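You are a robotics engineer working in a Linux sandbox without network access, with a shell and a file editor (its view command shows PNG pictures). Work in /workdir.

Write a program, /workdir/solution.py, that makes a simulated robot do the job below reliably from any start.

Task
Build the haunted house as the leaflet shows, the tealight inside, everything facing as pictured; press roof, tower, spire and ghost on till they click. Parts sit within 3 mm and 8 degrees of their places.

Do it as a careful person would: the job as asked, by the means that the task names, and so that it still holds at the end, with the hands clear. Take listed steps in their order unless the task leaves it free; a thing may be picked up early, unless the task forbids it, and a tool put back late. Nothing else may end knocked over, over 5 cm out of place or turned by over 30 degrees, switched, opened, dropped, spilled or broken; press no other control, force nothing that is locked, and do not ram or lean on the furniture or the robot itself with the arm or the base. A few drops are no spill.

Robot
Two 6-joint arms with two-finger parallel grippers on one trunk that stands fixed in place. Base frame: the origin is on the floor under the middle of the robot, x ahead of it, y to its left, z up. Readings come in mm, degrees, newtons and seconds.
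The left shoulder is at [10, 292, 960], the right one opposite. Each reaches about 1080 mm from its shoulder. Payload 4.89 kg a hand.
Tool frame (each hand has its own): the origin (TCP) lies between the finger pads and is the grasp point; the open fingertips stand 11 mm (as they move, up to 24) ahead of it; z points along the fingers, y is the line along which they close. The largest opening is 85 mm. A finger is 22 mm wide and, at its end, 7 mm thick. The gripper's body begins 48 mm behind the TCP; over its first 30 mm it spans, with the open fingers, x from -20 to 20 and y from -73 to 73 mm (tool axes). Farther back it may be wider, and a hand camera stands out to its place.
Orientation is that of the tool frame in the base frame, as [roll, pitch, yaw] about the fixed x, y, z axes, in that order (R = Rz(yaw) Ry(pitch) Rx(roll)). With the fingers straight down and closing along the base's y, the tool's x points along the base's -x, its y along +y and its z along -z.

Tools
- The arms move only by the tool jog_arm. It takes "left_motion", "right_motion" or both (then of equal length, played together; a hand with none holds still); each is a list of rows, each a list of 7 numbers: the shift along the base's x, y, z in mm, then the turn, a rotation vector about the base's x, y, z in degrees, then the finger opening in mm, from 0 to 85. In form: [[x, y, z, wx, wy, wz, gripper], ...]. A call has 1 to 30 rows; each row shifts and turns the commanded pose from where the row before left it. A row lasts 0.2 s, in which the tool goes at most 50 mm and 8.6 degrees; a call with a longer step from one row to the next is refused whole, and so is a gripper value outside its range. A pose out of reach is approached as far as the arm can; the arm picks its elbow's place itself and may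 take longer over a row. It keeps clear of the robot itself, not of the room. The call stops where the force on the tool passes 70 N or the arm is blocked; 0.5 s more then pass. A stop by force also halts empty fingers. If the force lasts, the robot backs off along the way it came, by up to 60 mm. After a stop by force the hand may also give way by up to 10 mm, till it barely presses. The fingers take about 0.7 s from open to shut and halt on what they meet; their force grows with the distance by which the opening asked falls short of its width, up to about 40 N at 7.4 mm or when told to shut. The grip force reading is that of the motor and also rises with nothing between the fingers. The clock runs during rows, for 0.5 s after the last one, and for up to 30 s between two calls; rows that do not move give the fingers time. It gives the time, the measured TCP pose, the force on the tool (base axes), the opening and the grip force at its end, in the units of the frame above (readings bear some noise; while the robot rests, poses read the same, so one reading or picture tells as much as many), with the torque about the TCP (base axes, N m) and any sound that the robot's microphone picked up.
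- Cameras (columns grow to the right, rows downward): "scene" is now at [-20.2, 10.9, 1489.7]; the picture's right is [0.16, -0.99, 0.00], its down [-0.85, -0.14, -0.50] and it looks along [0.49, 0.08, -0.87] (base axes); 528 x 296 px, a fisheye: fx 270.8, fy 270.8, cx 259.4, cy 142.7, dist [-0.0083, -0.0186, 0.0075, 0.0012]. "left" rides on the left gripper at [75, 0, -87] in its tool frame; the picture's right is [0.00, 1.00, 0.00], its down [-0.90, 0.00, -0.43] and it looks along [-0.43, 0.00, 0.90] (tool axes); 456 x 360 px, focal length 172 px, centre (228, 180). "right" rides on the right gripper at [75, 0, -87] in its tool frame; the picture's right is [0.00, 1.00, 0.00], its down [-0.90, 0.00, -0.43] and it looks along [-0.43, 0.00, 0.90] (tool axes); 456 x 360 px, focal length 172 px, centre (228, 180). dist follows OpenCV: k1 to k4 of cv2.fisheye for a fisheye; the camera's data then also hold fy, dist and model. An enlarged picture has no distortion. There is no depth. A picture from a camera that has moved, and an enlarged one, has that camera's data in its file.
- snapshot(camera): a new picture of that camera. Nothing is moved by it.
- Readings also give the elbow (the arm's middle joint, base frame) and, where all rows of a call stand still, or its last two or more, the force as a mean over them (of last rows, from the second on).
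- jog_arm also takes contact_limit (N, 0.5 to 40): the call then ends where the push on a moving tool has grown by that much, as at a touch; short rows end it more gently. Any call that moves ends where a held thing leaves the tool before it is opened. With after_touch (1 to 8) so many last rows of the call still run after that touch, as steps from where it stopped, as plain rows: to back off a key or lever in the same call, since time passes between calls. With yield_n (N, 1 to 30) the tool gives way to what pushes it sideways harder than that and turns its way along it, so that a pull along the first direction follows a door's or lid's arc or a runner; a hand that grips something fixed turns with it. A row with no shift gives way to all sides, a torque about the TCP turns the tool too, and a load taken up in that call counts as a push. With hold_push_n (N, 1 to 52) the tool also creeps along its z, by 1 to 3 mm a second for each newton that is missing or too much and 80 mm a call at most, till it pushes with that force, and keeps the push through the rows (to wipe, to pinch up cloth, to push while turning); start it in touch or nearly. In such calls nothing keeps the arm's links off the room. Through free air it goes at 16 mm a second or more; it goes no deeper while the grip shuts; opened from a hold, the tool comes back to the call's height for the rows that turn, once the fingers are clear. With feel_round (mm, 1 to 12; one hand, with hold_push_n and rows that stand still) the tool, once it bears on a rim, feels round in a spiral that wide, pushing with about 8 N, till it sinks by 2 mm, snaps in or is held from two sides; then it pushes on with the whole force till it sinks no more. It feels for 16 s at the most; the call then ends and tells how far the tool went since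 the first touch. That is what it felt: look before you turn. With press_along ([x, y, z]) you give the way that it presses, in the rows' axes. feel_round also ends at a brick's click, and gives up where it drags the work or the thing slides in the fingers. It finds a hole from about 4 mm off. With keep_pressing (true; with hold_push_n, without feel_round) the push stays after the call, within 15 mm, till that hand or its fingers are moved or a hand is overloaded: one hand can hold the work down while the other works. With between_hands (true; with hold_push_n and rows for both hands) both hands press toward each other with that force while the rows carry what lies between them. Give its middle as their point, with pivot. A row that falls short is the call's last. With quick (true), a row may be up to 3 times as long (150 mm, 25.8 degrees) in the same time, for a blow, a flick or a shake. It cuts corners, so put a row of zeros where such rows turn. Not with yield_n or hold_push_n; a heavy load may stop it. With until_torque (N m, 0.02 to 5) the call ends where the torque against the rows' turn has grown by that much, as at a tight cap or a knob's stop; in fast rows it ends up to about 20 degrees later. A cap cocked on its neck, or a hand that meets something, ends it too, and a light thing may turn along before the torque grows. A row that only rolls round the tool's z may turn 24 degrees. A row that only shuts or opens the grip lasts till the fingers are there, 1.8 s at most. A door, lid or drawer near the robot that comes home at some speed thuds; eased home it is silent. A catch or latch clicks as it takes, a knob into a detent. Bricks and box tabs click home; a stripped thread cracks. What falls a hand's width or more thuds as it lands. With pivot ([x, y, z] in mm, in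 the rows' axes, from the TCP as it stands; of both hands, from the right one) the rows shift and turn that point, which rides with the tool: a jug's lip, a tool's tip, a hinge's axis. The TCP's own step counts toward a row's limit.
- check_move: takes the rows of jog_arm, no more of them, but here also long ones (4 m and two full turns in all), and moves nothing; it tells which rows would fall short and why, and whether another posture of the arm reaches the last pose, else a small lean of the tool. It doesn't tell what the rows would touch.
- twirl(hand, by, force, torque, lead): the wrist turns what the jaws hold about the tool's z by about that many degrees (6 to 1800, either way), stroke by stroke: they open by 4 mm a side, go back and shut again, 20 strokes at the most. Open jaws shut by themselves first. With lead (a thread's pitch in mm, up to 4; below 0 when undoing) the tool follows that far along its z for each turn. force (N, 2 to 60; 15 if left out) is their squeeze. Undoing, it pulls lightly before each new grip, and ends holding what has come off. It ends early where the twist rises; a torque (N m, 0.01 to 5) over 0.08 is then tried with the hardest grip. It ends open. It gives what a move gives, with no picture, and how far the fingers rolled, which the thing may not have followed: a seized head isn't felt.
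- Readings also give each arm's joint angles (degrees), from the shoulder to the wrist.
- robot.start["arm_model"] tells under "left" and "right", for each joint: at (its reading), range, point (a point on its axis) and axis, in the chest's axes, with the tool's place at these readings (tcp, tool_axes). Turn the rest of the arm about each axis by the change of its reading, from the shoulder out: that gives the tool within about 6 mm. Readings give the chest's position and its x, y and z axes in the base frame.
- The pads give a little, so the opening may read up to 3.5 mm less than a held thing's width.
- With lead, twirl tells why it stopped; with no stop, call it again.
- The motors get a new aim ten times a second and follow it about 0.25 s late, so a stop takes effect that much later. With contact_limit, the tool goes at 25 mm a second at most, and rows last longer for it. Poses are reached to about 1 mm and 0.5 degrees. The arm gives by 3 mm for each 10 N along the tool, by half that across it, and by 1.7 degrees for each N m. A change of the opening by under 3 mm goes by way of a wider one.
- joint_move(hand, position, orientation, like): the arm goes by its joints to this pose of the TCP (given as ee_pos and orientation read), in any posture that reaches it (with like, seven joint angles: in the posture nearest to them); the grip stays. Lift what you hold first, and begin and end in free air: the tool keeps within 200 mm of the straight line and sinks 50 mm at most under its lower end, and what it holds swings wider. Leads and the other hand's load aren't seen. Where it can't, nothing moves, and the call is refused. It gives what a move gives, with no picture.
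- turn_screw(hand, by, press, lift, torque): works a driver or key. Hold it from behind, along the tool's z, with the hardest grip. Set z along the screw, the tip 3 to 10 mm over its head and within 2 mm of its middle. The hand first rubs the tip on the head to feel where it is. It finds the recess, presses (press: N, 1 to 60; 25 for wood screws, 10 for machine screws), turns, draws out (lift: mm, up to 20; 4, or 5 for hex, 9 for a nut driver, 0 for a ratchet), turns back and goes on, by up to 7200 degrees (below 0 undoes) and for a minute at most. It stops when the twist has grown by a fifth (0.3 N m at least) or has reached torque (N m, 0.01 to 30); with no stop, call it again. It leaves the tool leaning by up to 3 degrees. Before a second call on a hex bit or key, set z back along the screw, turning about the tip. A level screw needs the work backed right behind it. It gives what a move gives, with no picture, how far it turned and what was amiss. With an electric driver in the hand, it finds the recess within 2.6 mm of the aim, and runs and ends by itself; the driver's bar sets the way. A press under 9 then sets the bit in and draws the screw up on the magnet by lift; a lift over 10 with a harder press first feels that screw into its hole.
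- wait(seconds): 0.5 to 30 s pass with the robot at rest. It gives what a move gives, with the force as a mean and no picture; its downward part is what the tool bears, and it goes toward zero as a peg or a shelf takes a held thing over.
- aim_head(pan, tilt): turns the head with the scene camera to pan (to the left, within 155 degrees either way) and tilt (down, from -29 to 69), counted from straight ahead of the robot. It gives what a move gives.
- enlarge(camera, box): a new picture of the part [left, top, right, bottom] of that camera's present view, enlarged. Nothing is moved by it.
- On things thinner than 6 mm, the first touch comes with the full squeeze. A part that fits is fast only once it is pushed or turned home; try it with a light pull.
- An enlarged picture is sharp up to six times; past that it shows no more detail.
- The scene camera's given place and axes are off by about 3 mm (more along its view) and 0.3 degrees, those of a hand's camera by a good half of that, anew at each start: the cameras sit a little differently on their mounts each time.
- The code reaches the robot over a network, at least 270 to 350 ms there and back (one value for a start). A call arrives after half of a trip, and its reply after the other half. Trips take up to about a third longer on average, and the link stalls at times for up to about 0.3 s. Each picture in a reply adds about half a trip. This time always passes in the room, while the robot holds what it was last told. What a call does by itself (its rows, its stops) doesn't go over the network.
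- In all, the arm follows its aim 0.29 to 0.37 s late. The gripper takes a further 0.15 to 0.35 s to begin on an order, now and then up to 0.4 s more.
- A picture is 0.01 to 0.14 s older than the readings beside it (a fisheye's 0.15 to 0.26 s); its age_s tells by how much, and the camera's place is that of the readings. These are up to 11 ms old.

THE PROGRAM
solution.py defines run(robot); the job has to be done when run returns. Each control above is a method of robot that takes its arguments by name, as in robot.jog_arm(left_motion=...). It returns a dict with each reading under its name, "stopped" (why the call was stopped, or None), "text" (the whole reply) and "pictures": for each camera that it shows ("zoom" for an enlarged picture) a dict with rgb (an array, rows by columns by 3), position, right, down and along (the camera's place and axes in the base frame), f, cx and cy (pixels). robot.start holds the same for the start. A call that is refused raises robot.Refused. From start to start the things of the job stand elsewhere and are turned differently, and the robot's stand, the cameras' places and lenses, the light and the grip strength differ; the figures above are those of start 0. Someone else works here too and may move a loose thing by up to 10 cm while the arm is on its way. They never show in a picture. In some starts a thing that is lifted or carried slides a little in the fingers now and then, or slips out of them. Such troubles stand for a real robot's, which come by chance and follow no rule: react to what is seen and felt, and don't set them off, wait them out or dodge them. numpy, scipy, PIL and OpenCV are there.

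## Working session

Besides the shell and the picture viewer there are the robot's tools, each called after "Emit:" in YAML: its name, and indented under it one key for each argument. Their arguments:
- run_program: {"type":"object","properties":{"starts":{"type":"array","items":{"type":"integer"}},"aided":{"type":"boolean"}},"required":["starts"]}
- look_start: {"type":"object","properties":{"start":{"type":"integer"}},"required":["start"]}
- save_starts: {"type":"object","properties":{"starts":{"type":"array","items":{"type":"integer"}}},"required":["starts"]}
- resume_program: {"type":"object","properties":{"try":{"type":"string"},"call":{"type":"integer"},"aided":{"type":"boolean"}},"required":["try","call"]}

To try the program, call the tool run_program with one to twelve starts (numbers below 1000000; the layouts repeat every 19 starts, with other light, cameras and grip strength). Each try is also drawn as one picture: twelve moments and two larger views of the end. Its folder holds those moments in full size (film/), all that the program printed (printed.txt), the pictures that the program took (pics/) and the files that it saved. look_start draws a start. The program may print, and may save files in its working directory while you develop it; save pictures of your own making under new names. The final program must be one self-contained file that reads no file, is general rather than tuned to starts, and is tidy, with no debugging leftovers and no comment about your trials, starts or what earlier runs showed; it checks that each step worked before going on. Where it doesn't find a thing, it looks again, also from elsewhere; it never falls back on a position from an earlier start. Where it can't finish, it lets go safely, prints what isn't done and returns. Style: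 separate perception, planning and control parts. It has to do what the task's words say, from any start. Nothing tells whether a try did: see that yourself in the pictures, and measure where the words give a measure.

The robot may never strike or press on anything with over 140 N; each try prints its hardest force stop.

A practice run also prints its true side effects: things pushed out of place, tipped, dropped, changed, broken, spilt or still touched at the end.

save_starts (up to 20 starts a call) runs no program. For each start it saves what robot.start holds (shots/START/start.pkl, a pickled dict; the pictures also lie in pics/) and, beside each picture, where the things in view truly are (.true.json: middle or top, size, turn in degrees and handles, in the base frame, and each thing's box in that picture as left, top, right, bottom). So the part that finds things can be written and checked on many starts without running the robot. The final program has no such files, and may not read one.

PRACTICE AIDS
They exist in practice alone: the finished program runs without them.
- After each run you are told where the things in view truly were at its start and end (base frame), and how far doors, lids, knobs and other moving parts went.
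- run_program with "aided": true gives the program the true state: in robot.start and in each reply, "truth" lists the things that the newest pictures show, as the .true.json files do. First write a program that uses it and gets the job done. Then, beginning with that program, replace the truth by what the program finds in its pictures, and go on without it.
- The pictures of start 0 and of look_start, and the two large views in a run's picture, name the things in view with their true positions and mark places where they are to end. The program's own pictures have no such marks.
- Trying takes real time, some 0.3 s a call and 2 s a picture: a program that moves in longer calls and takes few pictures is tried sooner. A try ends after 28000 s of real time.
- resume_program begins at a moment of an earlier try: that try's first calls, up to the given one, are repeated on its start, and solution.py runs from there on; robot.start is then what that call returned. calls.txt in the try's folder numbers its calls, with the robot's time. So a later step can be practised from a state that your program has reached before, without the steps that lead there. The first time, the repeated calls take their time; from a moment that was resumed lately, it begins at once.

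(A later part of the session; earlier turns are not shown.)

```bash
cd /workdir && cat src/d_plan.py
```

```text
# ======================================================================================
# Planning
# ======================================================================================


class Reach:
    """Where an arm's links lie for a pose of its tool."""

    def __init__(self, start, side):
        model = start["arm_model"][side]
        joints = np.array(model["point"]) + start["chest position"]
        tcp, along = np.add(model["tcp"], start["chest position"]), np.array(model["tool_axes"][2])
        sideways = np.array(model["axis"][1])
        self.shoulder = joints[0]
        self.upper_arm, self.forearm = (norm(np.cross(joints[b] - joints[a], sideways)) for a, b in ((1, 3), (3, 4)))
        self.offset, self.wrist_offset = ((joints[5] - joints[i]) @ sideways for i in (0, 4))
        self.hand_length = (tcp - joints[5]) @ along
        self.wrist_link = norm(tcp - self.hand_length * along - joints[5])

    def bearing(self, tool):
        """The direction of the plane in which the arm folds."""
        x, y, _ = apply(tool, [0, 0, -self.hand_length]) - self.shoulder
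        return np.degrees(np.arctan2(y, x) - np.arcsin(np.clip(self.offset / np.hypot(x, y), -1, 1)))

    def split(self, tool):
        """The tool's position, its lean as a rotation vector, and its heading within the wrist's range."""
        lean = unit(np.cross([0, 0, -1], tool[:3, 2])) * tilt_of(tool @ DOWN)
        bearing = self.bearing(tool)
        return np.r_[tool[:3, 3], lean[:2], bearing + wrap(yaw_of(turn(*-lean) @ tool @ DOWN) - bearing)]

    def between(self, start, goal, fractions):
        a, b = self.split(start), self.split(goal)
        return [tool_pose(*(a + t * (b - a))) for t in fractions]

    def length(self, start, goal, shift, angle):
        """How many steps of that shift and angle the way takes."""
        change = self.split(goal) - self.split(start)
        return max(norm(change[:3]) / shift, (norm(change[3:5]) + abs(change[5])) / angle)

    def effort(self, tool):
        """Grows as the tool leans and as the wrist turns away from the middle of its range."""
        return tilt_of(tool @ DOWN) / 10 + (abs(self.split(tool)[5] - self.bearing(tool)) / 120) ** 2

    def links(self, tool):
        """Middles and radii of balls that cover wrist and forearm; None if the pose is out of reach."""
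        out, sideways, up = frame(yaw=self.bearing(tool))[:3, :3].T
        along = tool[:3, 2]
        wrist = apply(tool, [0, 0, -self.hand_length])
        link = unit(np.cross(along, sideways))
        knuckle = wrist - self.wrist_link * link
        end = knuckle - self.wrist_offset * sideways
        ahead, above = (end - self.shoulder) @ out, (end - self.shoulder) @ up
        span = np.hypot(ahead, above)
        roll = np.degrees(np.arccos(np.clip(-link @ tool[:3, 0], -1, 1)))
        if np.hypot(ahead, 0.7 * above) < 160 or span > 0.975 * (self.upper_arm + self.forearm) or roll > 165:
            return None
        rise = np.arctan2(above, ahead) + np.arccos((span ** 2 + self.upper_arm ** 2 - self.forearm ** 2)
                                                    / (2 * span * self.upper_arm))
        elbow = self.shoulder + self.upper_arm * (np.cos(rise) * out + np.sin(rise) * up)
        middles = np.r_[np.linspace(end - 26 * sideways, knuckle + 15 * sideways, 5), np.linspace(end, elbow, 9),
                        np.linspace(knuckle - 15 * link, wrist + 15 * link, 4),
                        np.linspace(wrist - 20 * along, wrist + 90 * along, 4)]
        return middles, np.r_[np.full(5, 43), np.linspace(45, 60, 9), np.full(8, 43)]


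def tool_pose(x, y, z, lean_x=0.0, lean_y=0.0, heading=0.0):
    return frame(x, y, z) @ turn(lean_x, lean_y) @ frame(yaw=heading) @ DOWN


Grasp = namedtuple("Grasp", "tool width opening")
Plan = namedtuple("Plan", "grasp goal final", defaults=[False])     # final: the goal is the part's seat


class Planner:
    """Chooses grasps, places, viewpoints and ways that keep hand and arm off everything else."""

    FINAL_LEAN, MOST_LEAN = 21, 66
    PITCHES = (0, 10, -10, 20, -20, 30, -30, 38, -38, 45, -45, 55, -55, 65, -65)
    PAD_SPOTS = ((0, 3), (7, 5), (-7, 5), (9, 2.5), (-9, 2.5), (10, 1.2), (-10, 1.2))   # across, and back from the tip

    def __init__(self, reach, scene):
        self.reach, self.scene = reach, scene

    def clearance(self, tool, opening, obstacles, load=np.zeros((0, 3)), floor=0.3):
        links = self.reach.links(tool)
        points = apply(tool, np.r_[hand_points(round(opening)), load])
        if links is None or points[:, 2].min() < self.scene.bench.height + floor:
            return -np.inf
        return room_around(points, obstacles, most=room_around(links[0], obstacles, links[1] + 8))

    def crowding(self, grasp, obstacles):
        """A cost for how near the hand comes to other things on its way down to a grasp."""
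        least = self.clearance(grasp.tool, grasp.width, obstacles, floor=0.2)
        for height in (0, 30, 70):
            if least > 0.2:
                least = min(least, self.clearance(raised(grasp.tool, height), grasp.opening, obstacles, floor=0.2))
        return np.inf if least <= 0.2 else 4 * max(0, 1 - least / 10) ** 2 + 4 * max(0, 3 - least)

    def grasps(self, thing, most_lean):
        """Ways to grip the thing as it lies, with a cost each, the cheapest first."""
        pose, found = thing.pose, []
        if thing.name in ("tealight", "spire", "ghost") and tilt_of(pose) > 20:
            level = pose[:3, :3].T @ np.cross(pose[:3, 2], [0, 0, 1])
            pose = pose @ frame(yaw=np.degrees(np.arctan2(level[1], level[0])))
        for number, pinch in enumerate(thing.kind.pinches):
            for sign, pitch in itertools.product((1, -1), self.PITCHES):
                across = sign * pose[:3, :3] @ pinch.axis
                along = unit(across[2] * across - [0, 0, 1])
                tool = frame(*apply(pose, pinch.centre))
                tool[:3, :3] = np.c_[np.cross(across, along), across, along]
                if abs(across[2]) > 0.9 or tilt_of((tool := tool @ turn(y=pitch)) @ DOWN) > most_lean:
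                    continue
                cost = self.reach.effort(tool) + (number > 0 and "wall" in thing.name) * (1 + number / 4)
                for rank, (x, back) in enumerate(((0, pinch.depth),) + self.PAD_SPOTS):
                    shifted = tool @ frame(-x, 0, back - fingertip(pinch.width))
                    for tight, spare in enumerate((17, 9)):
                        grasp = Grasp(shifted, pinch.width, min(OPEN, pinch.width + spare))
                        found.append((cost + 0.8 * ((rank + 1) // 2) + 2 * tight, grasp))
        return sorted(found, key=lambda pair: pair[0])

    def fits_round(self, grasp, thing):
        """Whether nothing but the pads meets the thing."""
        return all(room_around(apply(raised(grasp.tool, height), hand_points(round(opening))), [thing]) > least
                   for opening, height, least in ((grasp.width + 3, 0, 0.1), (grasp.opening, 0, 1.5),
                                                  (grasp.opening, 15, 1.5)))

    def best_plan(self, thing, grasps, goal_groups, most_lean, loaded):
        """The cheapest pair of a grasp and a goal. The goals of a group differ only in place and yaw."""
        obstacles, best, least, known = self.scene.obstacles(thing), None, np.inf, {}

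        def crowding_at(grasp, tool):
            key = (*tool.round(2).flat, grasp.opening)
            if key not in known:
                known[key] = self.crowding(grasp._replace(tool=tool), obstacles)
            return known[key]

        for cost, grasp in grasps:
            if cost + goal_groups[0][0] >= least:
                break
            hold, at_start = inv(thing.pose) @ grasp.tool, None
            for goal_cost, goals in goal_groups:
                tips = [[x, y * grasp.width, fingertip(grasp.width)] for x in (-11, 11) for y in (-0.5, 0.5)]
                lowest = min(apply(tool, tips)[:, 2].min() for tool in (grasp.tool, goals[0] @ hold))
                if (cost + goal_cost >= least or lowest < self.scene.bench.height + 0.2
                        or tilt_of(goals[0] @ hold @ DOWN) > most_lean):
                    continue
                if at_start is None:
                    at_start = 0 if loaded else crowding_at(grasp, grasp.tool)
                    if not loaded and np.isfinite(at_start) and not self.fits_round(grasp, thing):
                        at_start = np.inf
                if cost + at_start + goal_cost >= least:
                    continue
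                for effort, _, goal in sorted((self.reach.effort(goal @ hold) + 0.02 * i, i, goal)
                                              for i, goal in enumerate(goals))[:40]:
                    total = cost + at_start + goal_cost + effort
                    if total < least:
                        total += crowding_at(grasp, goal @ hold)
                    if total < least:
                        best, least = Plan(grasp, goal), total
        return best

    def to_seat(self, thing, seat):
        """A plan that takes the part straight to its seat, or None."""
        goals = [self.scene.base.pose @ seat @ frame(yaw=spin) for spin in range(0, 360, thing.kind.spin)]
        grasps = [(cost, grasp) for cost, grasp in self.grasps(thing, self.MOST_LEAN)
                  if cost < 8 and tilt_of(inv(thing.pose) @ grasp.tool @ DOWN) < self.FINAL_LEAN]
        plan = self.best_plan(thing, grasps, [(0, goals)], self.FINAL_LEAN, False)
        return plan and plan._replace(final=True)

    def free_spots(self, thing):
        """Places on the mat with room around them, the best first."""
        bench, things = self.scene.bench, self.scene.obstacles(thing)
        spots = [np.r_[bench.middle + (x, y), bench.height + 2] for x in range(-140, 141, 35) for y in range(-140, 211, 35)]
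        rooms = [min(room_around(spot[None], things, most=110), spot[0] - 340) for spot in spots]
        order = np.argsort([0.08 * norm(spot - thing.middle) - room for spot, room in zip(spots, rooms)])
        chosen = []
        for i in order:
            if rooms[i] > thing.radius + 10 and all(norm(spots[i] - other) > 60 for other in chosen):
                chosen.append(spots[i])
        return chosen[:4]

    def to_mat(self, thing, grasp=None):
        """A plan that sets the part on a free spot, as nearly upright as a grasp (or that one) allows."""
        spots, tilt = self.free_spots(thing), tilt_of(thing.pose)
        righting = unit(np.cross(thing.pose[:3, 2], [0, 0, 1]))
        groups = []
        for rest in sorted({0, *(angle for angle in (20, 45, 90, tilt) if 5 < angle <= tilt)}) if spots else ():
            turned = turn(*righting * (tilt - rest)) @ thing.pose
            turned[:3, 3] = 0
            x, y, _ = apply(turned, thing.centre)
            lying = frame(-x, -y, self.scene.bench.height - thing.at(turned).vertices[:, 2].min()) @ turned
            groups.append((0 if rest == 0 else 8 + rest / 8,
                           [frame(*spot[:2], 0, yaw) @ lying for spot in spots for yaw in range(0, 360, 30)]))
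        grasps = [(0, grasp)] if grasp else self.grasps(thing, self.MOST_LEAN)
        return self.best_plan(thing, grasps, groups, self.MOST_LEAN, bool(grasp)) if groups else None

    def plan(self, thing, seat):
        return self.to_seat(thing, seat) or self.to_mat(thing)

    def hover(self, thing, grasp):
        """A pose over a grasp from which the camera sees the thing between the open fingers."""
        lowest = apply(grasp.tool, hand_points(round(OPEN)))[:, 2].min()
        first = max(thing.vertices[:, 2].max() + 22 - lowest, 45)
        poses = [raised(grasp.tool, first + extra) for extra in range(0, 150, 15)]
        return next((pose for pose in poses if self.clearance(pose, OPEN, self.scene.obstacles()) > 6), poses[0])

    def viewpoint(self, start, point, distance, slant, avoid=(), gaze=20, headings=range(-150, 151, 30), target=None):
        """A tool pose whose camera sees the point from about slant off the vertical, not along the avoided rays.

        gaze is the angle by which the camera's ray is turned from the tool's axis towards the fingers.
        """
        ray = np.array([-np.sin(np.radians(gaze)), 0, np.cos(np.radians(gaze))])
        leans = [(0, 0)] + [tuple(lean[:2]) for size in (15, 30) for lean in ring(size, 0, 8)]
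        options = []
        for lean, heading in itertools.product(leans, headings):
            turned = tool_pose(0, 0, 0, *lean, heading)
            tool = frame(*point) @ turned @ frame(*(-distance * ray - CAMERA_MOUNT[:3, 3]))
            sight = turned[:3, :3] @ ray
            alike = sum(max(0, 1 - norm(sight - other) / 0.65) for other in avoid)
            options.append((0.5 * self.reach.effort(tool) + abs(np.degrees(np.arccos(-sight[2])) - slant) / 8
                            + 10 * alike + 0.04 * self.reach.length(start, tool, 40, 8), len(options), tool))
        obstacles = self.scene.obstacles()
        for hiding in (self.scene.things(target), []):
            for _, _, tool in sorted(options):
                eye = apply(tool, CAMERA_MOUNT[:3, 3])
                if (room_around(np.linspace(point, eye, 40)[3:], hiding) > 4
                        and self.clearance(tool, OPEN, obstacles, floor=25) > 12):
                    return tool
        return None

    def route(self, start, goal, opening, held=None):
        """Waypoints from above start to above goal, as low as the things between them allow; None if there is no way."""
        obstacles = self.scene.obstacles(held)
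        load = apply(inv(start) @ held.pose, held.shape.skin(8.0)) if held else np.zeros((0, 3))

        def room(pose, floor=1.0):
            return self.clearance(pose, opening, obstacles, load, floor)

        def clear(a, b, margin):
            fractions = sorted(np.linspace(0, 1, int(self.reach.length(a, b, 15, 6)) + 2), key=lambda t: abs(t - 0.5))
            return all(room(pose, margin) > margin for pose in self.reach.between(a, b, fractions))

        bench = self.scene.bench
        hub = tool_pose(np.clip(bench.middle[0], 560, 700), bench.middle[1] + 40, bench.height + 290)
        for margin in (12, 5, 1):
            for level in np.arange(min(start[2, 3], goal[2, 3]), max(bench.height + 330, start[2, 3] + 80), 20):
                a, b = (raised(pose, max(0, level - pose[2, 3])) for pose in (start, goal))
                if clear(a, b, margin):
                    return [a, b]
            a, b = (raised(pose, max(0, hub[2, 3] - 60 - pose[2, 3])) for pose in (start, goal))
            if clear(a, hub, min(margin, room(a) - 1)) and clear(hub, b, margin):
                return [a, hub, b]
        return None
```

```bash
cd /workdir && cat src/e_control.py
```

```text
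# ======================================================================================
# Control
# ======================================================================================


class Setback(Exception):
    """A step went otherwise than planned; the table has to be looked over before going on."""


class Arm:
    """Moves one tool to absolute poses, keeping track of the pose that the robot was told."""

    def __init__(self, robot, side):
        self.robot, self.side, self.reading = robot, side, robot.start
        self.reach = Reach(robot.start, side)
        self.aim, self.opening = self.pose, OPEN
        self.clicked = False

    @property
    def pose(self):
        pose = frame(*self.reading[self.side + "_ee_pos"])
        pose[:3, :3] = Rotation.from_euler("xyz", self.reading[self.side + "_orientation"], degrees=True).as_matrix()
        return pose

    @property
    def width(self):
        return float(self.reading[self.side + "_gripper_width"])

    def jog(self, steps, **options):
        """Plays the steps with the present opening; tells whether they ended at a touch that was asked for."""
        rows = [[*map(float, step), float(self.opening)] for step in steps]
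        self.reading = self.robot.jog_arm(**{self.side + "_motion": rows}, **options)
        text, stopped = self.reading["text"], self.reading["stopped"]
        self.clicked |= bool(re.search("heard:.*(snap|click)", text))
        if stopped and "left the tool" not in stopped and ("as much as was asked" in stopped or "feel_round" in options):
            return True
        if stopped or "out of reach" in text:
            self.aim = self.pose
            raise Setback(stopped or "a pose was out of reach")
        return False

    def move(self, goal, speed=40.0, via=(), **options):
        """Goes to the goal, gently at both ends, with at most speed mm in a row."""
        waypoints = [self.aim, *via, goal]
        marks = np.cumsum([0] + [self.reach.length(a, b, speed, 7.0) for a, b in zip(waypoints, waypoints[1:])])
        count = max(1, int(np.ceil(1.3 * marks[-1])) + (marks[-1] > 0.5))
        middles = np.arange(count) + 0.5
        way = np.cumsum(np.minimum(1, np.minimum(middles, count - middles) / max(1, 0.22 * count)))
        columns = [np.interp(way / way[-1] * marks[-1], marks, column)
                   for column in zip(*map(self.reach.split, waypoints))]
        poses = [self.aim] + [tool_pose(*values) for values in zip(*columns)] + [goal]
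        steps = [np.r_[b[:3, 3] - a[:3, 3], untwist(b @ inv(a))[3:]] for a, b in zip(poses, poses[1:])]
        self.aim = goal
        return any(self.jog(steps[i:i + 30], **options) for i in range(0, len(steps), 30))

    def feel(self, rise, force, speed=4.0):
        """Goes straight up or down till the push has grown by force; tells whether it has."""
        touched = self.move(raised(self.aim, rise), speed, contact_limit=force)
        if touched:
            self.aim = raised(self.aim, self.pose[2, 3] - self.aim[2, 3])
        return touched

    def feel_round(self, force):
        """Searches in a small spiral for the hole that the held part bears on the rim of."""
        self.jog(np.zeros((4, 6)), hold_push_n=force, feel_round=4, press_along=[0, 0, -1])
        self.aim = self.pose

    def grip(self, opening):
        self.opening = opening
        self.jog(np.zeros((1, 6)))

    def align(self, goal, point, within=0.35):
        """Nudges the tool till a point that rides with it is over its goal, in spite of the joints' friction."""
        local = apply(inv(goal), point)
        for gain in (0.4, 0.6, 0.6, 0.6, 0.6, 0.6):
            miss, turned = point - apply(self.pose, local), untwist(goal @ inv(self.pose))[3:]
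            if norm(miss[:2]) < within and abs(miss[2]) < 1.0 and norm(turned) < 0.6:
                break
            aim = turn(*gain * turned) @ self.aim
            aim[:3, 3] = self.aim[:3, 3] + gain * (goal[:3, 3] - self.pose[:3, 3])
            self.move(aim)


class Worker:
    """Moves the right hand about the table and finds the things on it with the hand's camera."""

    def __init__(self, robot):
        self.robot, self.arm, self.scene = robot, Arm(robot, "right"), Scene()
        self.planner = Planner(self.arm.reach, self.scene)
        self.correction = np.eye(4)     # from the camera's given pose to its true one
        self.held = None

    def travel(self, goal, descend=True):
        """Goes up, across and, unless told not to, down to the goal."""
        arm = self.arm
        if self.held is None and arm.opening != OPEN:
            arm.grip(OPEN)
        route = self.planner.route(arm.aim, goal, arm.width if self.held else OPEN, self.held)
        if route is None:
            raise Setback("there is no clear way")
        for *via, waypoint in (route[:1], route[1:], [goal])[:3 if descend else 2]:
            if via or arm.reach.length(arm.aim, waypoint, 0.5, 0.2) > 1:
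                arm.move(waypoint, 25 if self.held else 40, via)

    def picture(self, box, occluders=()):
        reply = self.robot.enlarge(camera="right", box=[int(round(value)) for value in box])
        fingers = Thing("fingers", self.arm.pose, finger_shape(self.arm.width))
        return View(reply["pictures"]["zoom"], self.correction, [*occluders, fingers])

    def look(self, points, occluders, margin):
        """An enlarged view of the points and of margin mm around them."""
        camera = self.robot.start["pictures"]["right"]
        size = np.array(camera["rgb"].shape[1::-1])
        local = apply(inv(self.arm.pose @ CAMERA_MOUNT), points)
        pixels = [camera["cx"], camera["cy"]] + camera["f"] * local[:, :2] / np.maximum(local[:, 2:], 20)
        span = np.ptp(pixels, axis=0) + 2 * margin * camera["f"] / max(local[:, 2].mean(), 20)
        half = np.clip((span / size).max(), 1 / 6, 1) * size / 2
        middle = np.clip((pixels.min(0) + pixels.max(0)) / 2, half, size - half)
        return self.picture(np.r_[middle - half, middle + half], occluders)

    def wide_view(self):
        return self.picture([0, 0, *self.robot.start["pictures"]["right"]["rgb"].shape[1::-1]])

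    def look_at(self, thing, margin=12):
        return self.look(thing.vertices, self.scene.things(thing), margin)

    def views_of(self, point, size, distance, slant, count, target=None):
        """Views of what lies within size of the point, each from another side."""
        rays = []
        for _ in range(count):
            tool = self.planner.viewpoint(self.arm.aim, point, distance, slant, rays, target=target)
            if tool is not None:
                self.travel(tool)
                view = self.look(point[None], self.scene.things(target), size)
                rays.append(unit(point - view.eye))
                yield view

    def overview(self, offsets, heading=0):
        """Wide views from above, of points at these offsets from the mat's middle."""
        bench, views = self.scene.bench, []
        width, height = self.robot.start["pictures"]["right"]["rgb"].shape[1::-1]
        for offset in offsets:
            point = np.r_[bench.middle + offset, bench.height]
            tool = self.planner.viewpoint(self.arm.aim, point, 430, 0, gaze=0, headings=[heading])
            if tool is not None:
                self.travel(tool)
                views.append(self.picture([width / 4, 0, 3 * width / 4, height / 2]))
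        return views

    def survey(self, round_number):
        """Views of the whole work area; each round looks from other places."""
        if round_number % 2 == 0:
            return self.overview([(-100, 130), (-100, -120), (115, -120), (115, 130)])
        return self.overview([(-40, 240), (40, 20), (-40, -180), (150, -100), (150, 150)], -90)

    def evidences(self, views, without=None, detail=1.2):
        return [Evidence(view, self.scene.bench, self.scene.things(without), detail) for view in views]

    def explore(self):
        """Finds the mat, the base, the rack and the loose parts, and calibrates the camera."""
        scene, bench = self.scene, self.scene.bench
        bench.find_mat([self.wide_view()])
        if not any(bench.find_mat(self.overview([offset])) for offset in ((0, 0), (-170, 60), (150, 100), (0, 280))):
            raise Setback("the mat is not in sight")
        for round_number in range(3):
            views = self.survey(round_number)
            scene.base, scene.rack, scene.loose = None, None, []
            bench.find_mat(views)
            bench.find_leaflet(views)
            match, base = find_standing(self.evidences(views), Thing("base", np.eye(4)), bench.height)
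            scene.base = base if match > 0.35 else None
            if scene.base and (rack := find_rack(self.evidences(views), bench.height)):
                break
        else:
            raise Setback("the base or the rack is not in sight")
        scene.rack, *scene.loose = rack
        scene.lost = [Thing(name, np.eye(4)) for name in ("roof", "spire", "tower", "tealight", "ghost")]
        for thing in list(scene.lost):
            match, found = find_standing(self.evidences(views), thing, bench.height)
            if match > 0.4:
                scene.settle(thing, found.pose)
        bench.find_clutter(views, scene.things())
        self.calibrate()
        self.seek_lost(views)

    def calibrate(self):
        """Measures the base, the table's height and how the camera sits on its mount."""
        scene = self.scene
        views = list(self.views_of(apply(scene.base.pose, [0, 0, 25]), 105, 250, 22, 5, scene.base))
        if len(views) < 3:
            raise Setback("the base cannot be seen from enough sides")
        pose, _ = measure_resting(views[0], scene.base)
        pose, share = fit(views, scene.base.shape, pose, (3, 3, 3, 0, 0, 3), camera_spread=(3, 3, 3, 0.3, 0.3, 0.3),
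                          reaches=(3, 3, 2, 2, 1.5, 1, 1, 0.7, 0.5))
        if share < 0.7 or min(fit([view], scene.base.shape, pose, (0,) * 6, reaches=[1])[1] for view in views) < 0.55:
            raise Setback("the views of the base disagree")
        self.correction = inv(views[0].given) @ views[0].pose
        for thing in scene.things():
            thing.pose = raised(thing.pose, pose[2, 3] - scene.bench.height)
        scene.base.pose, scene.bench.height = pose, pose[2, 3]

    def review(self):
        """Looks the table over again and finds what has moved."""
        scene = self.scene
        for round_number in range(3):
            views = self.survey(round_number)
            self.find_house(views)
            for thing in list(scene.loose):
                in_rack = scene.rack.shape.distance(apply(inv(scene.rack.pose), thing.pose[None, :3, 3]))[0] < 0
                if not in_rack and max(e.match(thing) for e in self.evidences(views, thing)) < 0.1:
                    scene.lose(thing)
            self.seek_lost(views)
            if not scene.lost:
                return

    def find_house(self, views):
        """Follows the base, with what is built on it, if it has been moved."""
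        scene = self.scene
        house = merged("base", scene.house(), scene.base.pose)
        evidences = [Evidence(view, scene.bench, [scene.rack]) for view in views]
        match, found = find_standing(evidences, house, scene.bench.height)
        if match > max(evidence.match(house) for evidence in evidences) + 0.15:
            scene.base.pose = found.pose

    def seek_lost(self, views):
        """Takes a close look wherever the views show the colour of a lost part, first near its last place."""
        scene = self.scene
        for thing in list(scene.lost):
            evidences, visited = self.evidences(views), []
            spots = [(strength / (1 + norm(point - thing.middle) / 250), point) for evidence in evidences
                     for strength, point in evidence.spots(thing, scene.bench.height + 15)]
            for _, point in sorted(spots, key=lambda spot: -spot[0]):
                if thing in scene.lost and len(visited) < 3 and all(norm(point - other) > 45 for other in visited):
                    visited.append(point)
                    self.examine(thing, point)

    def examine(self, thing, point):
        """Looks for the part near the point from three sides, and notes how it stands or lies."""
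        scene = self.scene
        views = list(self.views_of(point, thing.radius + 45, 260, 24, 3))
        evidences = self.evidences(views, detail=36 / thing.radius)
        options = []
        for resting, (_, found) in ((True, find_standing(evidences, thing, scene.bench.height)),
                                    (False, find_lying(evidences, thing, point[2]))):
            if found is not thing:
                pose, share = measure_anywhere(views, found, resting)
                match = np.mean([evidence.match(thing.at(pose)) for evidence in evidences])
                if share > 0.45 and match > 0.1 and scene.has_room_for(thing.at(pose)):
                    options.append((share + match + 0.1 * resting, pose))
        if options:
            scene.settle(thing, max(options, key=lambda option: option[0])[1])

    def measure(self, thing, view, off):
        """Corrects the pose of a resting part; one that isn't there is lost."""
        pose, share = measure_resting(view, thing, off)
        if share < 0.45:
            self.scene.lose(thing)
            raise Setback(f"the {thing.name} is not where it was")
        thing.pose = pose

    def find_face(self, ghost):
        """Looks at the ghost from one side after another; tells whether its face has shown."""
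        votes = np.zeros(7)
        for view in self.views_of(ghost.middle, 35, 170, 38, 6, ghost):
            before = ghost.pose
            self.measure(ghost, view, 8)
            lobes = round(yaw_of(inv(before) @ ghost.pose) / (360 / 7))
            votes = np.roll(votes, -lobes) + face_votes(self.evidences([view], ghost, 5.0)[0], ghost)
            if votes.max() > max(12, 2 * np.sort(votes)[-2]):
                ghost.pose = ghost.pose @ frame(yaw=votes.argmax() * 360 / 7)
                return True
        return False


class Builder(Worker):
    """Picks the parts up and fits them, checking each step."""

    def __init__(self, robot):
        super().__init__(robot)
        self.grasp = None       # the grasp last made or tried
        self.sighting = None    # the held part's pose in the camera's frame
        self.last = None        # the part last worked on
        self.explored = False

    def approach(self, thing, seat):
        """Plans from a close view of the part, and brings the open hand over it."""
        if thing.name == "ghost" and tilt_of(thing.pose) < 5:
            seat = seat if self.find_face(thing) else None
        else:
            seat = None if thing.name == "ghost" else seat
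            if plan := self.planner.plan(thing, seat):
                self.travel(self.planner.hover(thing, plan.grasp))
            for view in [self.look_at(thing, 20)] if plan else self.views_of(thing.middle, thing.radius + 15, 200, 20, 1):
                self.measure(thing, view, 8)
        plan = self.planner.plan(thing, seat)
        if plan is None:
            self.scene.lose(thing)
            raise Setback(f"the {thing.name} cannot be gripped where it lies")
        self.travel(self.planner.hover(thing, plan.grasp))
        return plan

    def take_hold(self, thing, grasp):
        """Goes down round the part, looks once more, and shuts the fingers."""
        arm, self.grasp = self.arm, grasp
        arm.opening, arm.clicked = grasp.opening, False
        arm.move(raised(grasp.tool, arm.aim[2, 3] - grasp.tool[2, 3]))
        blocked = arm.feel(grasp.tool[2, 3] + 2 - arm.aim[2, 3], 5, 5)
        expected = thing.middle
        if not blocked:
            self.measure(thing, self.look_at(thing), 3)
        if blocked or norm(thing.middle - expected) > 2.5:
            self.scene.lose(thing)
            raise Setback(f"the {thing.name} is not between the fingers")
        tool = frame(*(thing.middle - expected)) @ grasp.tool
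        arm.move(tool)
        arm.align(tool, apply(tool, [0, 0, fingertip(grasp.width)]), 0.8)
        arm.grip(0)
        arm.jog(np.zeros((2, 6)))
        if not self.gripping():
            self.scene.lose(thing)
            raise Setback(f"the fingers missed the {thing.name}")
        view = self.look_at(thing)
        pose, share = fit([view], thing.shape, thing.pose, (1, 1, 0, 0, 0, 1.5), frame(*thing.middle))
        thing.pose = pose if share > 0.5 else thing.pose
        self.held, self.sighting = thing, inv(view.pose) @ thing.pose

    def gripping(self):
        return 0.6 * self.grasp.width < self.arm.width < self.grasp.width + 5

    def held_pose(self):
        return self.arm.pose @ CAMERA_MOUNT @ self.correction @ self.sighting

    def measure_hold(self):
        """Looks how the part sits in the fingers now; gives its pose in the tool's frame."""
        arm, thing = self.arm, self.held
        if not self.gripping():
            raise Setback(f"the {thing.name} has slipped out")
        thing.pose = self.held_pose()
        view = self.look_at(thing, 14)
        thing.pose = view.pose @ self.sighting
        thing.pose, _ = measure_held(view, thing, arm.pose @ frame(z=fingertip(arm.width) - 6))
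        self.sighting = inv(view.pose) @ thing.pose
        return inv(arm.pose) @ thing.pose

    def measure_base(self):
        """Corrects the base's pose; tells whether it was where it had been."""
        base = self.scene.base
        for off in (4, 8):
            pose, share = measure_resting(self.look_at(base, 8), base, off)
            if share > 0.55:
                base.pose = pose
                return off == 4
            self.find_house([self.wide_view()])
        raise Setback("the base is not where it was")

    def carry(self, goal, height):
        """Takes the held part to a place at least that high over a goal."""
        arm = self.arm
        if self.held.pose[2, 3] > self.held_pose()[2, 3] - 3:
            arm.move(raised(arm.aim, 6), 4)
        self.held.pose = self.held_pose()
        self.travel(raised(goal, height) @ inv(self.held.pose) @ arm.pose, descend=False)
        self.held.pose = self.held_pose()

    def release(self):
        """Opens the fingers and draws the hand up out of the way."""
        arm = self.arm
        arm.grip(self.grasp.opening)
        arm.jog(np.zeros((1, 6)))
        self.held = None
        self.withdraw()

    def withdraw(self):
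        arm = self.arm
        for rise in range(70, 200, 20):
            if self.planner.clearance(raised(arm.pose, rise), OPEN, self.scene.obstacles()) > 6:
                break
        else:
            rise = 70
        arm.move(raised(arm.aim, rise), 12)
        if norm(arm.pose[:3, 3] - arm.aim[:3, 3]) > 3:
            arm.aim = arm.pose
        arm.grip(OPEN)

    def set_down(self, goal):
        """Puts the held part on the mat."""
        arm, thing = self.arm, self.held
        self.carry(goal, 20)
        tool = goal @ inv(self.measure_hold())
        arm.move(raised(tool, 6), 8)
        arm.align(raised(tool, 6), apply(goal, [0, 0, 6]), 1.5)
        arm.feel(-12, 3, 1.5)
        thing.pose = goal
        self.release()
        if tilt_of(goal) > 5:
            self.scene.lose(thing)
            self.examine(thing, thing.middle)

    def insert(self, goal):
        """Lowers the held part into its seat and presses it home."""
        arm, scene, thing = self.arm, self.scene, self.held
        seat, entry = inv(scene.base.pose) @ goal, thing.kind.entry
        self.carry(goal, entry + 18)
        for attempt in range(5):
            hold = self.measure_hold()
            self.measure_base()
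            goal = scene.base.pose @ seat
            tool = goal @ inv(hold)
            if self.planner.clearance(tool, self.grasp.opening, scene.obstacles(thing)) < 0.2:
                raise Setback(f"the {thing.name} has slid too far in the fingers")

            def gap():
                return (inv(goal) @ arm.pose @ hold)[2, 3]

            arm.clicked = False
            arm.move(raised(tool, entry + 4), 8)
            arm.align(raised(tool, entry + 4), apply(goal, [0, 0, entry + 4]))
            arm.feel(-entry - 9, 5, 3)
            if gap() > entry - 2 and attempt:
                arm.feel_round(10)
            if gap() < entry - 2 or arm.clicked:
                for force in (14, 28) if thing.kind.clicks else (8,):
                    if not arm.clicked and (thing.kind.clicks or gap() > 1):
                        arm.feel(-max(gap(), 0) - 12, force, 1.5)
            if arm.clicked or gap() < 1.5:
                thing.pose = goal
                return self.release()
            arm.move(raised(arm.aim, entry + 18 - gap()), 6)
            arm.aim = arm.pose
        raise Setback(f"the {thing.name} does not go into its seat")

    def check_seat(self, thing, seat):
        """Looks whether the part just let go sits in its seat, if need be from other sides."""
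        goal = thing.pose
        for view in itertools.chain([self.look_at(thing)], self.views_of(thing.middle, thing.radius + 10, 200, 30, 2, thing)):
            pose, share = fit([view], thing.shape, goal, (1.5, 1.5, 1, 1, 1, 2), frame(*thing.middle))
            if share > 0.5 and self.scene.sits(thing.at(pose), seat):
                return
        self.scene.lose(thing)
        raise Setback(f"the {thing.name} is not in its seat")

    def fit_part(self, name, seat):
        """One attempt at a step of the leaflet; tells whether the part is fitted."""
        scene = self.scene
        parts = [thing for thing in scene.loose if thing.name == name]
        if not parts:
            raise Setback(f"no {name} is in sight")
        thing = next((part for part in parts if scene.sits(part, seat)), None)
        if thing is None or thing.kind.clicks:
            thing = min(parts, key=lambda part: (part is not self.last, -part.middle[0]))
            self.last = thing
            plan = self.approach(thing, seat)
            self.pick(thing, plan.grasp)
            if not plan.final:
                self.set_down(plan.goal)
                return False
            self.insert(plan.goal)
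            self.check_seat(thing, seat)
        scene.loose.remove(thing)
        scene.seated.append((name, seat))
        return True

    def let_go(self):
        """Frees the hand safely: a part still in it goes onto the mat."""
        arm, thing = self.arm, self.held
        if thing and self.gripping():
            hold = self.measure_hold()
            plan = self.planner.to_mat(thing, self.grasp._replace(tool=thing.pose @ inv(hold)))
            if plan:
                return self.set_down(plan.goal)
            arm.feel(self.scene.bench.height - thing.vertices[:, 2].min(), 4)
        if thing:
            self.scene.lose(thing)
        if arm.opening != OPEN:
            self.release()

    def persist(self, action, attempts):
        """Repeats the action till it tells of success, putting things in order after each setback."""
        troubled = False
        for _ in range(attempts):
            try:
                if troubled:
                    self.let_go()
                    if self.explored:
                        self.review()
                troubled = False
                if action():
                    return True
            except (Setback, self.robot.Refused) as setback:
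                print("setback:", setback)
                troubled = True
        return False

    def build(self):
        """Follows the leaflet; gives the names of the parts that are not fitted."""
        self.explored = self.persist(lambda: self.explore() or True, 3)
        for name, seat in LEAFLET if self.explored else ():
            if not self.persist(lambda: self.fit_part(name, seat), 10):
                break
        self.persist(self.stand_clear, 2)
        return [name for name, _ in LEAFLET[len(self.scene.seated):]]

    def stand_clear(self):
        self.let_go()
        self.travel(tool_pose(520, self.scene.bench.middle[1] + 40, self.scene.bench.height + 340))
        return True


def run(robot):
    Arm(robot, "left").move(tool_pose(450, 400, 1080))
    missing = Builder(robot).build()
    print("not fitted: " + ", ".join(missing) if missing else "the haunted house is built")
```

```bash
cd /workdir && cat dev/debug.py dev/build.sh dev/lg.py dev/t4.py dev/lab.py
```

```text
# ---- development only ----
import time as _time, traceback as _tb
_LOG = open("log.txt", "w")
def say(*a):
    print(*[np.round(x, 2).tolist() if isinstance(x, (np.ndarray, float, np.floating)) else x for x in a], file=_LOG, flush=True)
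_S = {"n": 0, "t": 0, "truth": []}
def _pose(p):
    return f"[{p[0,3]:.1f} {p[1,3]:.1f} {p[2,3]:.1f} yaw {yaw_of(p):.1f} tilt {tilt_of(p):.1f}]"
def _truth(name, near=None):
    ts = [t for t in _S["truth"] if name.split()[0] in t["name"] and (name != "tower" or "spire" not in t["name"])]
    if near is not None and ts: ts = [min(ts, key=lambda t: norm(np.array(t["centre"]) - near))]
    return [(t["centre"], t["yaw"], t["tilt"]) for t in ts]
def _draw(view, shape, pose, name):
    im = (255 * (view.rgb / 255.) ** 0.7).astype(np.uint8)
    for u in view.pixels(view.edge_points(shape, pose)[0]):
        cv2.circle(im, tuple(int(round(x)) for x in u * 8), 6, (255, 0, 0), -1, cv2.LINE_AA, 3)
    _S["n"] += 1
    cv2.imwrite(f"ov{_S['n']:03d}_{name.replace(' ', '_')}.jpg", im[..., ::-1])
    return f"ov{_S['n']:03d}"
def _wrap(owner, name, after=None, before=None):
    get = owner.get if isinstance(owner, dict) else lambda n: getattr(owner, n)
    f = get(name)
    def g(*a, **k):
        if before: before(*a, **k)
        t = _time.process_time()
        r = f(*a, **k)
        _S["dt"] = _time.process_time() - t
        if after: after(r, *a, **k)
        return r
    owner.__setitem__(name, g) if isinstance(owner, dict) else setattr(owner, name, g)
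_jog = Arm.jog
def _j(self, steps, **o):
    try:
        return _jog(self, steps, **o)
    finally:
        r = self.reading; _S["t"] = r["t"]; _S["truth"] = r.get("truth", [])
        extra = [l[:150] for l in r["text"].split("\n") if not l.startswith(("left_", "right_", "t:", "chest", "head", "right joints", "left joints")) and "as much as was asked" not in l]
        if extra or o or r["stopped"]:
            say("    jog", r["t"], o, _pose(self.pose @ DOWN), r[self.side + "_wrist_force"], self.width, "TOUCH" if r["stopped"] else "", extra)
Arm.jog = _j
_G = globals()
_wrap(Worker, "picture", lambda r, s, *a, **k: None)
_wrap(_G, "measure_resting", lambda r, v, t, *a: say("  rest", t.name, _pose(r[0]), "share", r[1], "moved", apply(r[0], t.centre) - t.middle, wrap(yaw_of(r[0]) - yaw_of(t.pose)), _draw(v, t.shape, r[0], t.name), _truth(t.name, t.middle)))
_wrap(_G, "measure_held", lambda r, v, t, p: say("  held", t.name, "share", r[1], "slid", untwist(inv(p) @ r[0] @ inv(t.pose) @ p), _draw(v, t.shape, r[0], "held_" + t.name), apply(r[0], t.centre), _truth(t.name, t.middle)))
_wrap(_G, "find_standing", lambda r, e, t, f: say("  standing", t.name, r[0], _pose(r[1].pose), f"{_S['dt']:.1f}s"))
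_wrap(_G, "find_lying", lambda r, e, t, f: say("  lying", t.name, r[0], _pose(r[1].pose), r[1].middle, f"{_S['dt']:.1f}s", [_draw(x.view, t.shape, r[1].pose, "lying") for x in e], _truth(t.name, r[1].middle)))
_wrap(_G, "face_votes", lambda r, e, g: say("  face", r))
def _fit(r, views, shape, pose, spread, *a, **k):
    who = _tb.extract_stack()[-3].name
    if who in ("calibrate", "examine", "pick", "check_seat"):
        say("  fit", who, _pose(r[0]), "share", r[1], "change", untwist(inv(pose) @ r[0]), _draw(views[0], shape, r[0], who))
_wrap(_G, "fit", _fit)
def _plan(kind):
    def f(r, s, t, *a):
        say("  plan", kind, t.name, f"{_S['dt']:.1f}s", r and ("tool", s.reach.split(r.grasp.tool).round(), r.grasp.width, r.grasp.opening, "to", s.reach.split(r.goal @ inv(t.pose) @ r.grasp.tool).round(), "tilt", round(tilt_of(r.goal))))
    return f
_wrap(Planner, "to_seat", _plan("seat")); _wrap(Planner, "to_mat", _plan("mat"))
_wrap(Planner, "route", lambda r, s, a, b, o, h=None: (r is None or _S["dt"] > 3 or h) and say("  route", f"{_S['dt']:.1f}s", r and [p[:3, 3].round().tolist() for p in r]))
_wrap(Worker, "calibrate", lambda r, s: say("calibrated", untwist(s.correction), "mat", s.scene.bench.middle, s.scene.bench.height, "leaflet", _pose(s.scene.bench.leaflet), "clutter", len(s.scene.bench.clutter)))
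_wrap(Builder, "fit_part", None, lambda s, n, seat: say("=====", n, _S["t"], "calls", _S.get("calls")))
_wrap(Worker, "review", None, lambda s: say("== review", _S["t"], [t.name for t in s.scene.lost]))
_wrap(Worker, "examine", lambda r, s, t, p: say("  examined", t.name, p, t in s.scene.loose and _pose(t.pose)))
_wrap(Builder, "release", None, lambda s: say("  release clicked", s.arm.clicked, s.held and _truth(s.held.name, s.held.middle)))
_align = Arm.align
def _al(self, goal, point, *a):
    _align(self, goal, point, *a)
    say("    aligned", point - apply(self.pose, apply(inv(goal), point)), untwist(goal @ inv(self.pose))[3:])
Arm.align = _al
_si = Setback.__init__
def _sb(self, *a):
    _si(self, *a); say("!!! SETBACK", _S["t"], *a)
Setback.__init__ = _sb
_run = run
def run(robot):
    _run(robot)
    T = {}
    for cam in ("right", "scene"):
        for t in robot.snapshot(camera=cam).get("truth", []): T[(t["name"], tuple(t["centre"]))] = t
    b = [t for t in T.values() if t["name"] == "house base"]
    if not b: return
    B = frame(*b[0]["centre"][:2], 740, b[0]["yaw"]); bad = []
    for (n, seat), tn, h in zip(LEAFLET, ["battery tealight"] + 3 * ["window wall"] + ["door wall", "house roof", "house tower", "tower spire", "yard ghost"], [17, 35, 35, 35, 35, 28, 22, 30, 21]):
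        c = apply(B @ seat, [0, 0, h]); ts = [t for t in T.values() if t["name"] == tn]
        t = min(ts, key=lambda t: norm(c - t["centre"])) if ts else None
        dy = t and wrap(t["yaw"] - yaw_of(B @ seat), KINDS[n].spin) * (KINDS[n].spin > 15)
        if not t or norm(c - t["centre"]) > 2.5 or abs(dy) > 6 or t["tilt"] > 4: bad.append((n, t and (np.round(t["centre"] - c).tolist(), round(dy), t["tilt"])))
    print("CHECK", bad or "ok"); say("CHECK", bad or "ok")
#!/bin/bash
cd /workdir; cat src/a_geometry.py src/b_fit.py src/c_colour.py src/d_plan.py src/e_control.py > solution.py
[ "$1" = final ] || cat dev/debug.py >> solution.py
for f in "${@:2}"; do cat $f >> solution.py; done
python3 -m py_compile solution.py
import sys,re
# lg.py RUN [from_t] [to_t]
L=open(f'/workdir/runs/{sys.argv[1]}/log.txt').read().split('\n')
a=float(sys.argv[2]) if len(sys.argv)>2 else 0; b=float(sys.argv[3]) if len(sys.argv)>3 else 1e9
t=0
for l in L:
    m=re.search(r'(?:jog|SETBACK|review|===== [a-z ]+) (\d+\.\d+)',l)
    if m: t=float(m.group(1))
    if a<=t<=b:
        l=l.replace('array','').replace("'contact_limit'",'cl').replace(' the commanded pose is now the measured one','').replace('(right hand)','')
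        l=re.sub(r'\s+',' ',l); l=re.sub(r'(\d)\.([,\]])',r'\1\2',l); l=re.sub(r'-?\b0\.0\b','0',l); l=l.replace(', ',' ').replace("'",'').replace(' tilt 0]',']')
        print(l[:210])
from lab import *
import time
globals().update({k:v for k,v in source('a_geometry.py','b_fit.py','c_colour.py','d_plan.py').items() if k!='__name__'})
def scene_of(s):
    T=truth(s); w=[t for t in T if t['name']=='door wall'][0]['centre']
    sc=Scene(); sc.bench=Bench((w[0]+33,w[1]-164)); sc.bench.leaflet=sc.bench.leaflet@frame(20)
    P=frame(*w[:2],743,-90); sc.rack=Thing('rack',P,RACK); sc.loose=[Thing(n,P@p) for n,p in RACK_WALLS]
    for t in T:
        n=NAMES.get(t['name'])
        if n and 'wall' not in n:
            th=Thing(n,frame(*t['centre'][:2],740,t['yaw']))
            if n=='base': sc.base=th
            else: sc.loose.append(th)
    sc.bench.clutter=[Thing('clutter',frame(*w[:2],740),box_shape((35,175),(110,260),(0,78))),Thing('clutter',frame(*w[:2],740),box_shape((-72,-36),(143,190),(0,42)))]
    R=Reach(pickle.load(open(f'/workdir/shots/{s}/start.pkl','rb')),'right')
    return sc,Planner(R,sc)
if __name__=='__main__':
  for s in map(int,sys.argv[1:]):
    sc,pl=scene_of(s); o=f'{s}:'; t0=time.time()
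    for name,seat in LEAFLET:
        th=max((t for t in sc.loose if t.name==name),key=lambda t:t.middle[0])
        for k in range(3):
            t1=time.time(); p=pl.to_seat(th,seat); fin=bool(p); p=p or pl.to_mat(th)
            if not p: o+=f' {name} FAIL'; break
            ob=sc.obstacles(th); T2=p.goal@inv(th.pose)@p.grasp.tool
            c1=pl.clearance(p.grasp.tool,p.grasp.opening,ob); c2=pl.clearance(T2,p.grasp.opening,ob)
            th2=th.pose; th.pose=raised(th.pose,6); rt=pl.route(raised(p.grasp.tool,6),raised(T2,th.kind.entry+18 if fin else 20),p.grasp.width,th)
            lean=tilt_of(p.grasp.tool@DOWN)
            if lean>1 or not fin or min(c1,c2)<5 or not rt or len(rt)>3 or time.time()-t1>4: o+=f' {name}{"" if fin else "*"}(lean {lean:.0f} c {c1:.0f}/{c2:.0f} o{p.grasp.opening-p.grasp.width:.0f} {len(rt) if rt else "NOROUTE"} {time.time()-t1:.0f}s)'
            th.pose=p.goal
            if fin: break
        sc.loose.remove(th); sc.seated.append((name,seat))
    print(o,round(time.time()-t0),flush=True)
import sys,json,glob,pickle,re,numpy as np,cv2
sys.path.insert(0,'/workdir/dev')
from util import load,tile
def source(*parts):
    g={'__name__':'sol'}
    exec(compile(''.join(open(f'/workdir/src/{p}').read() for p in parts),'sol','exec'),g)
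    return g
NAMES={'house base':'base','battery tealight':'tealight','house roof':'roof','house tower':'tower','tower spire':'spire','yard ghost':'ghost','door wall':'door wall','window wall':'window wall'}
def truth(s):
    out={}
    for f in glob.glob(f'/workdir/shots/{s%19}/pics/*.true.json'):
        for t in json.load(open(f))['things']: out[(t['name'],tuple(t['centre']))]=t
    return list(out.values())
```

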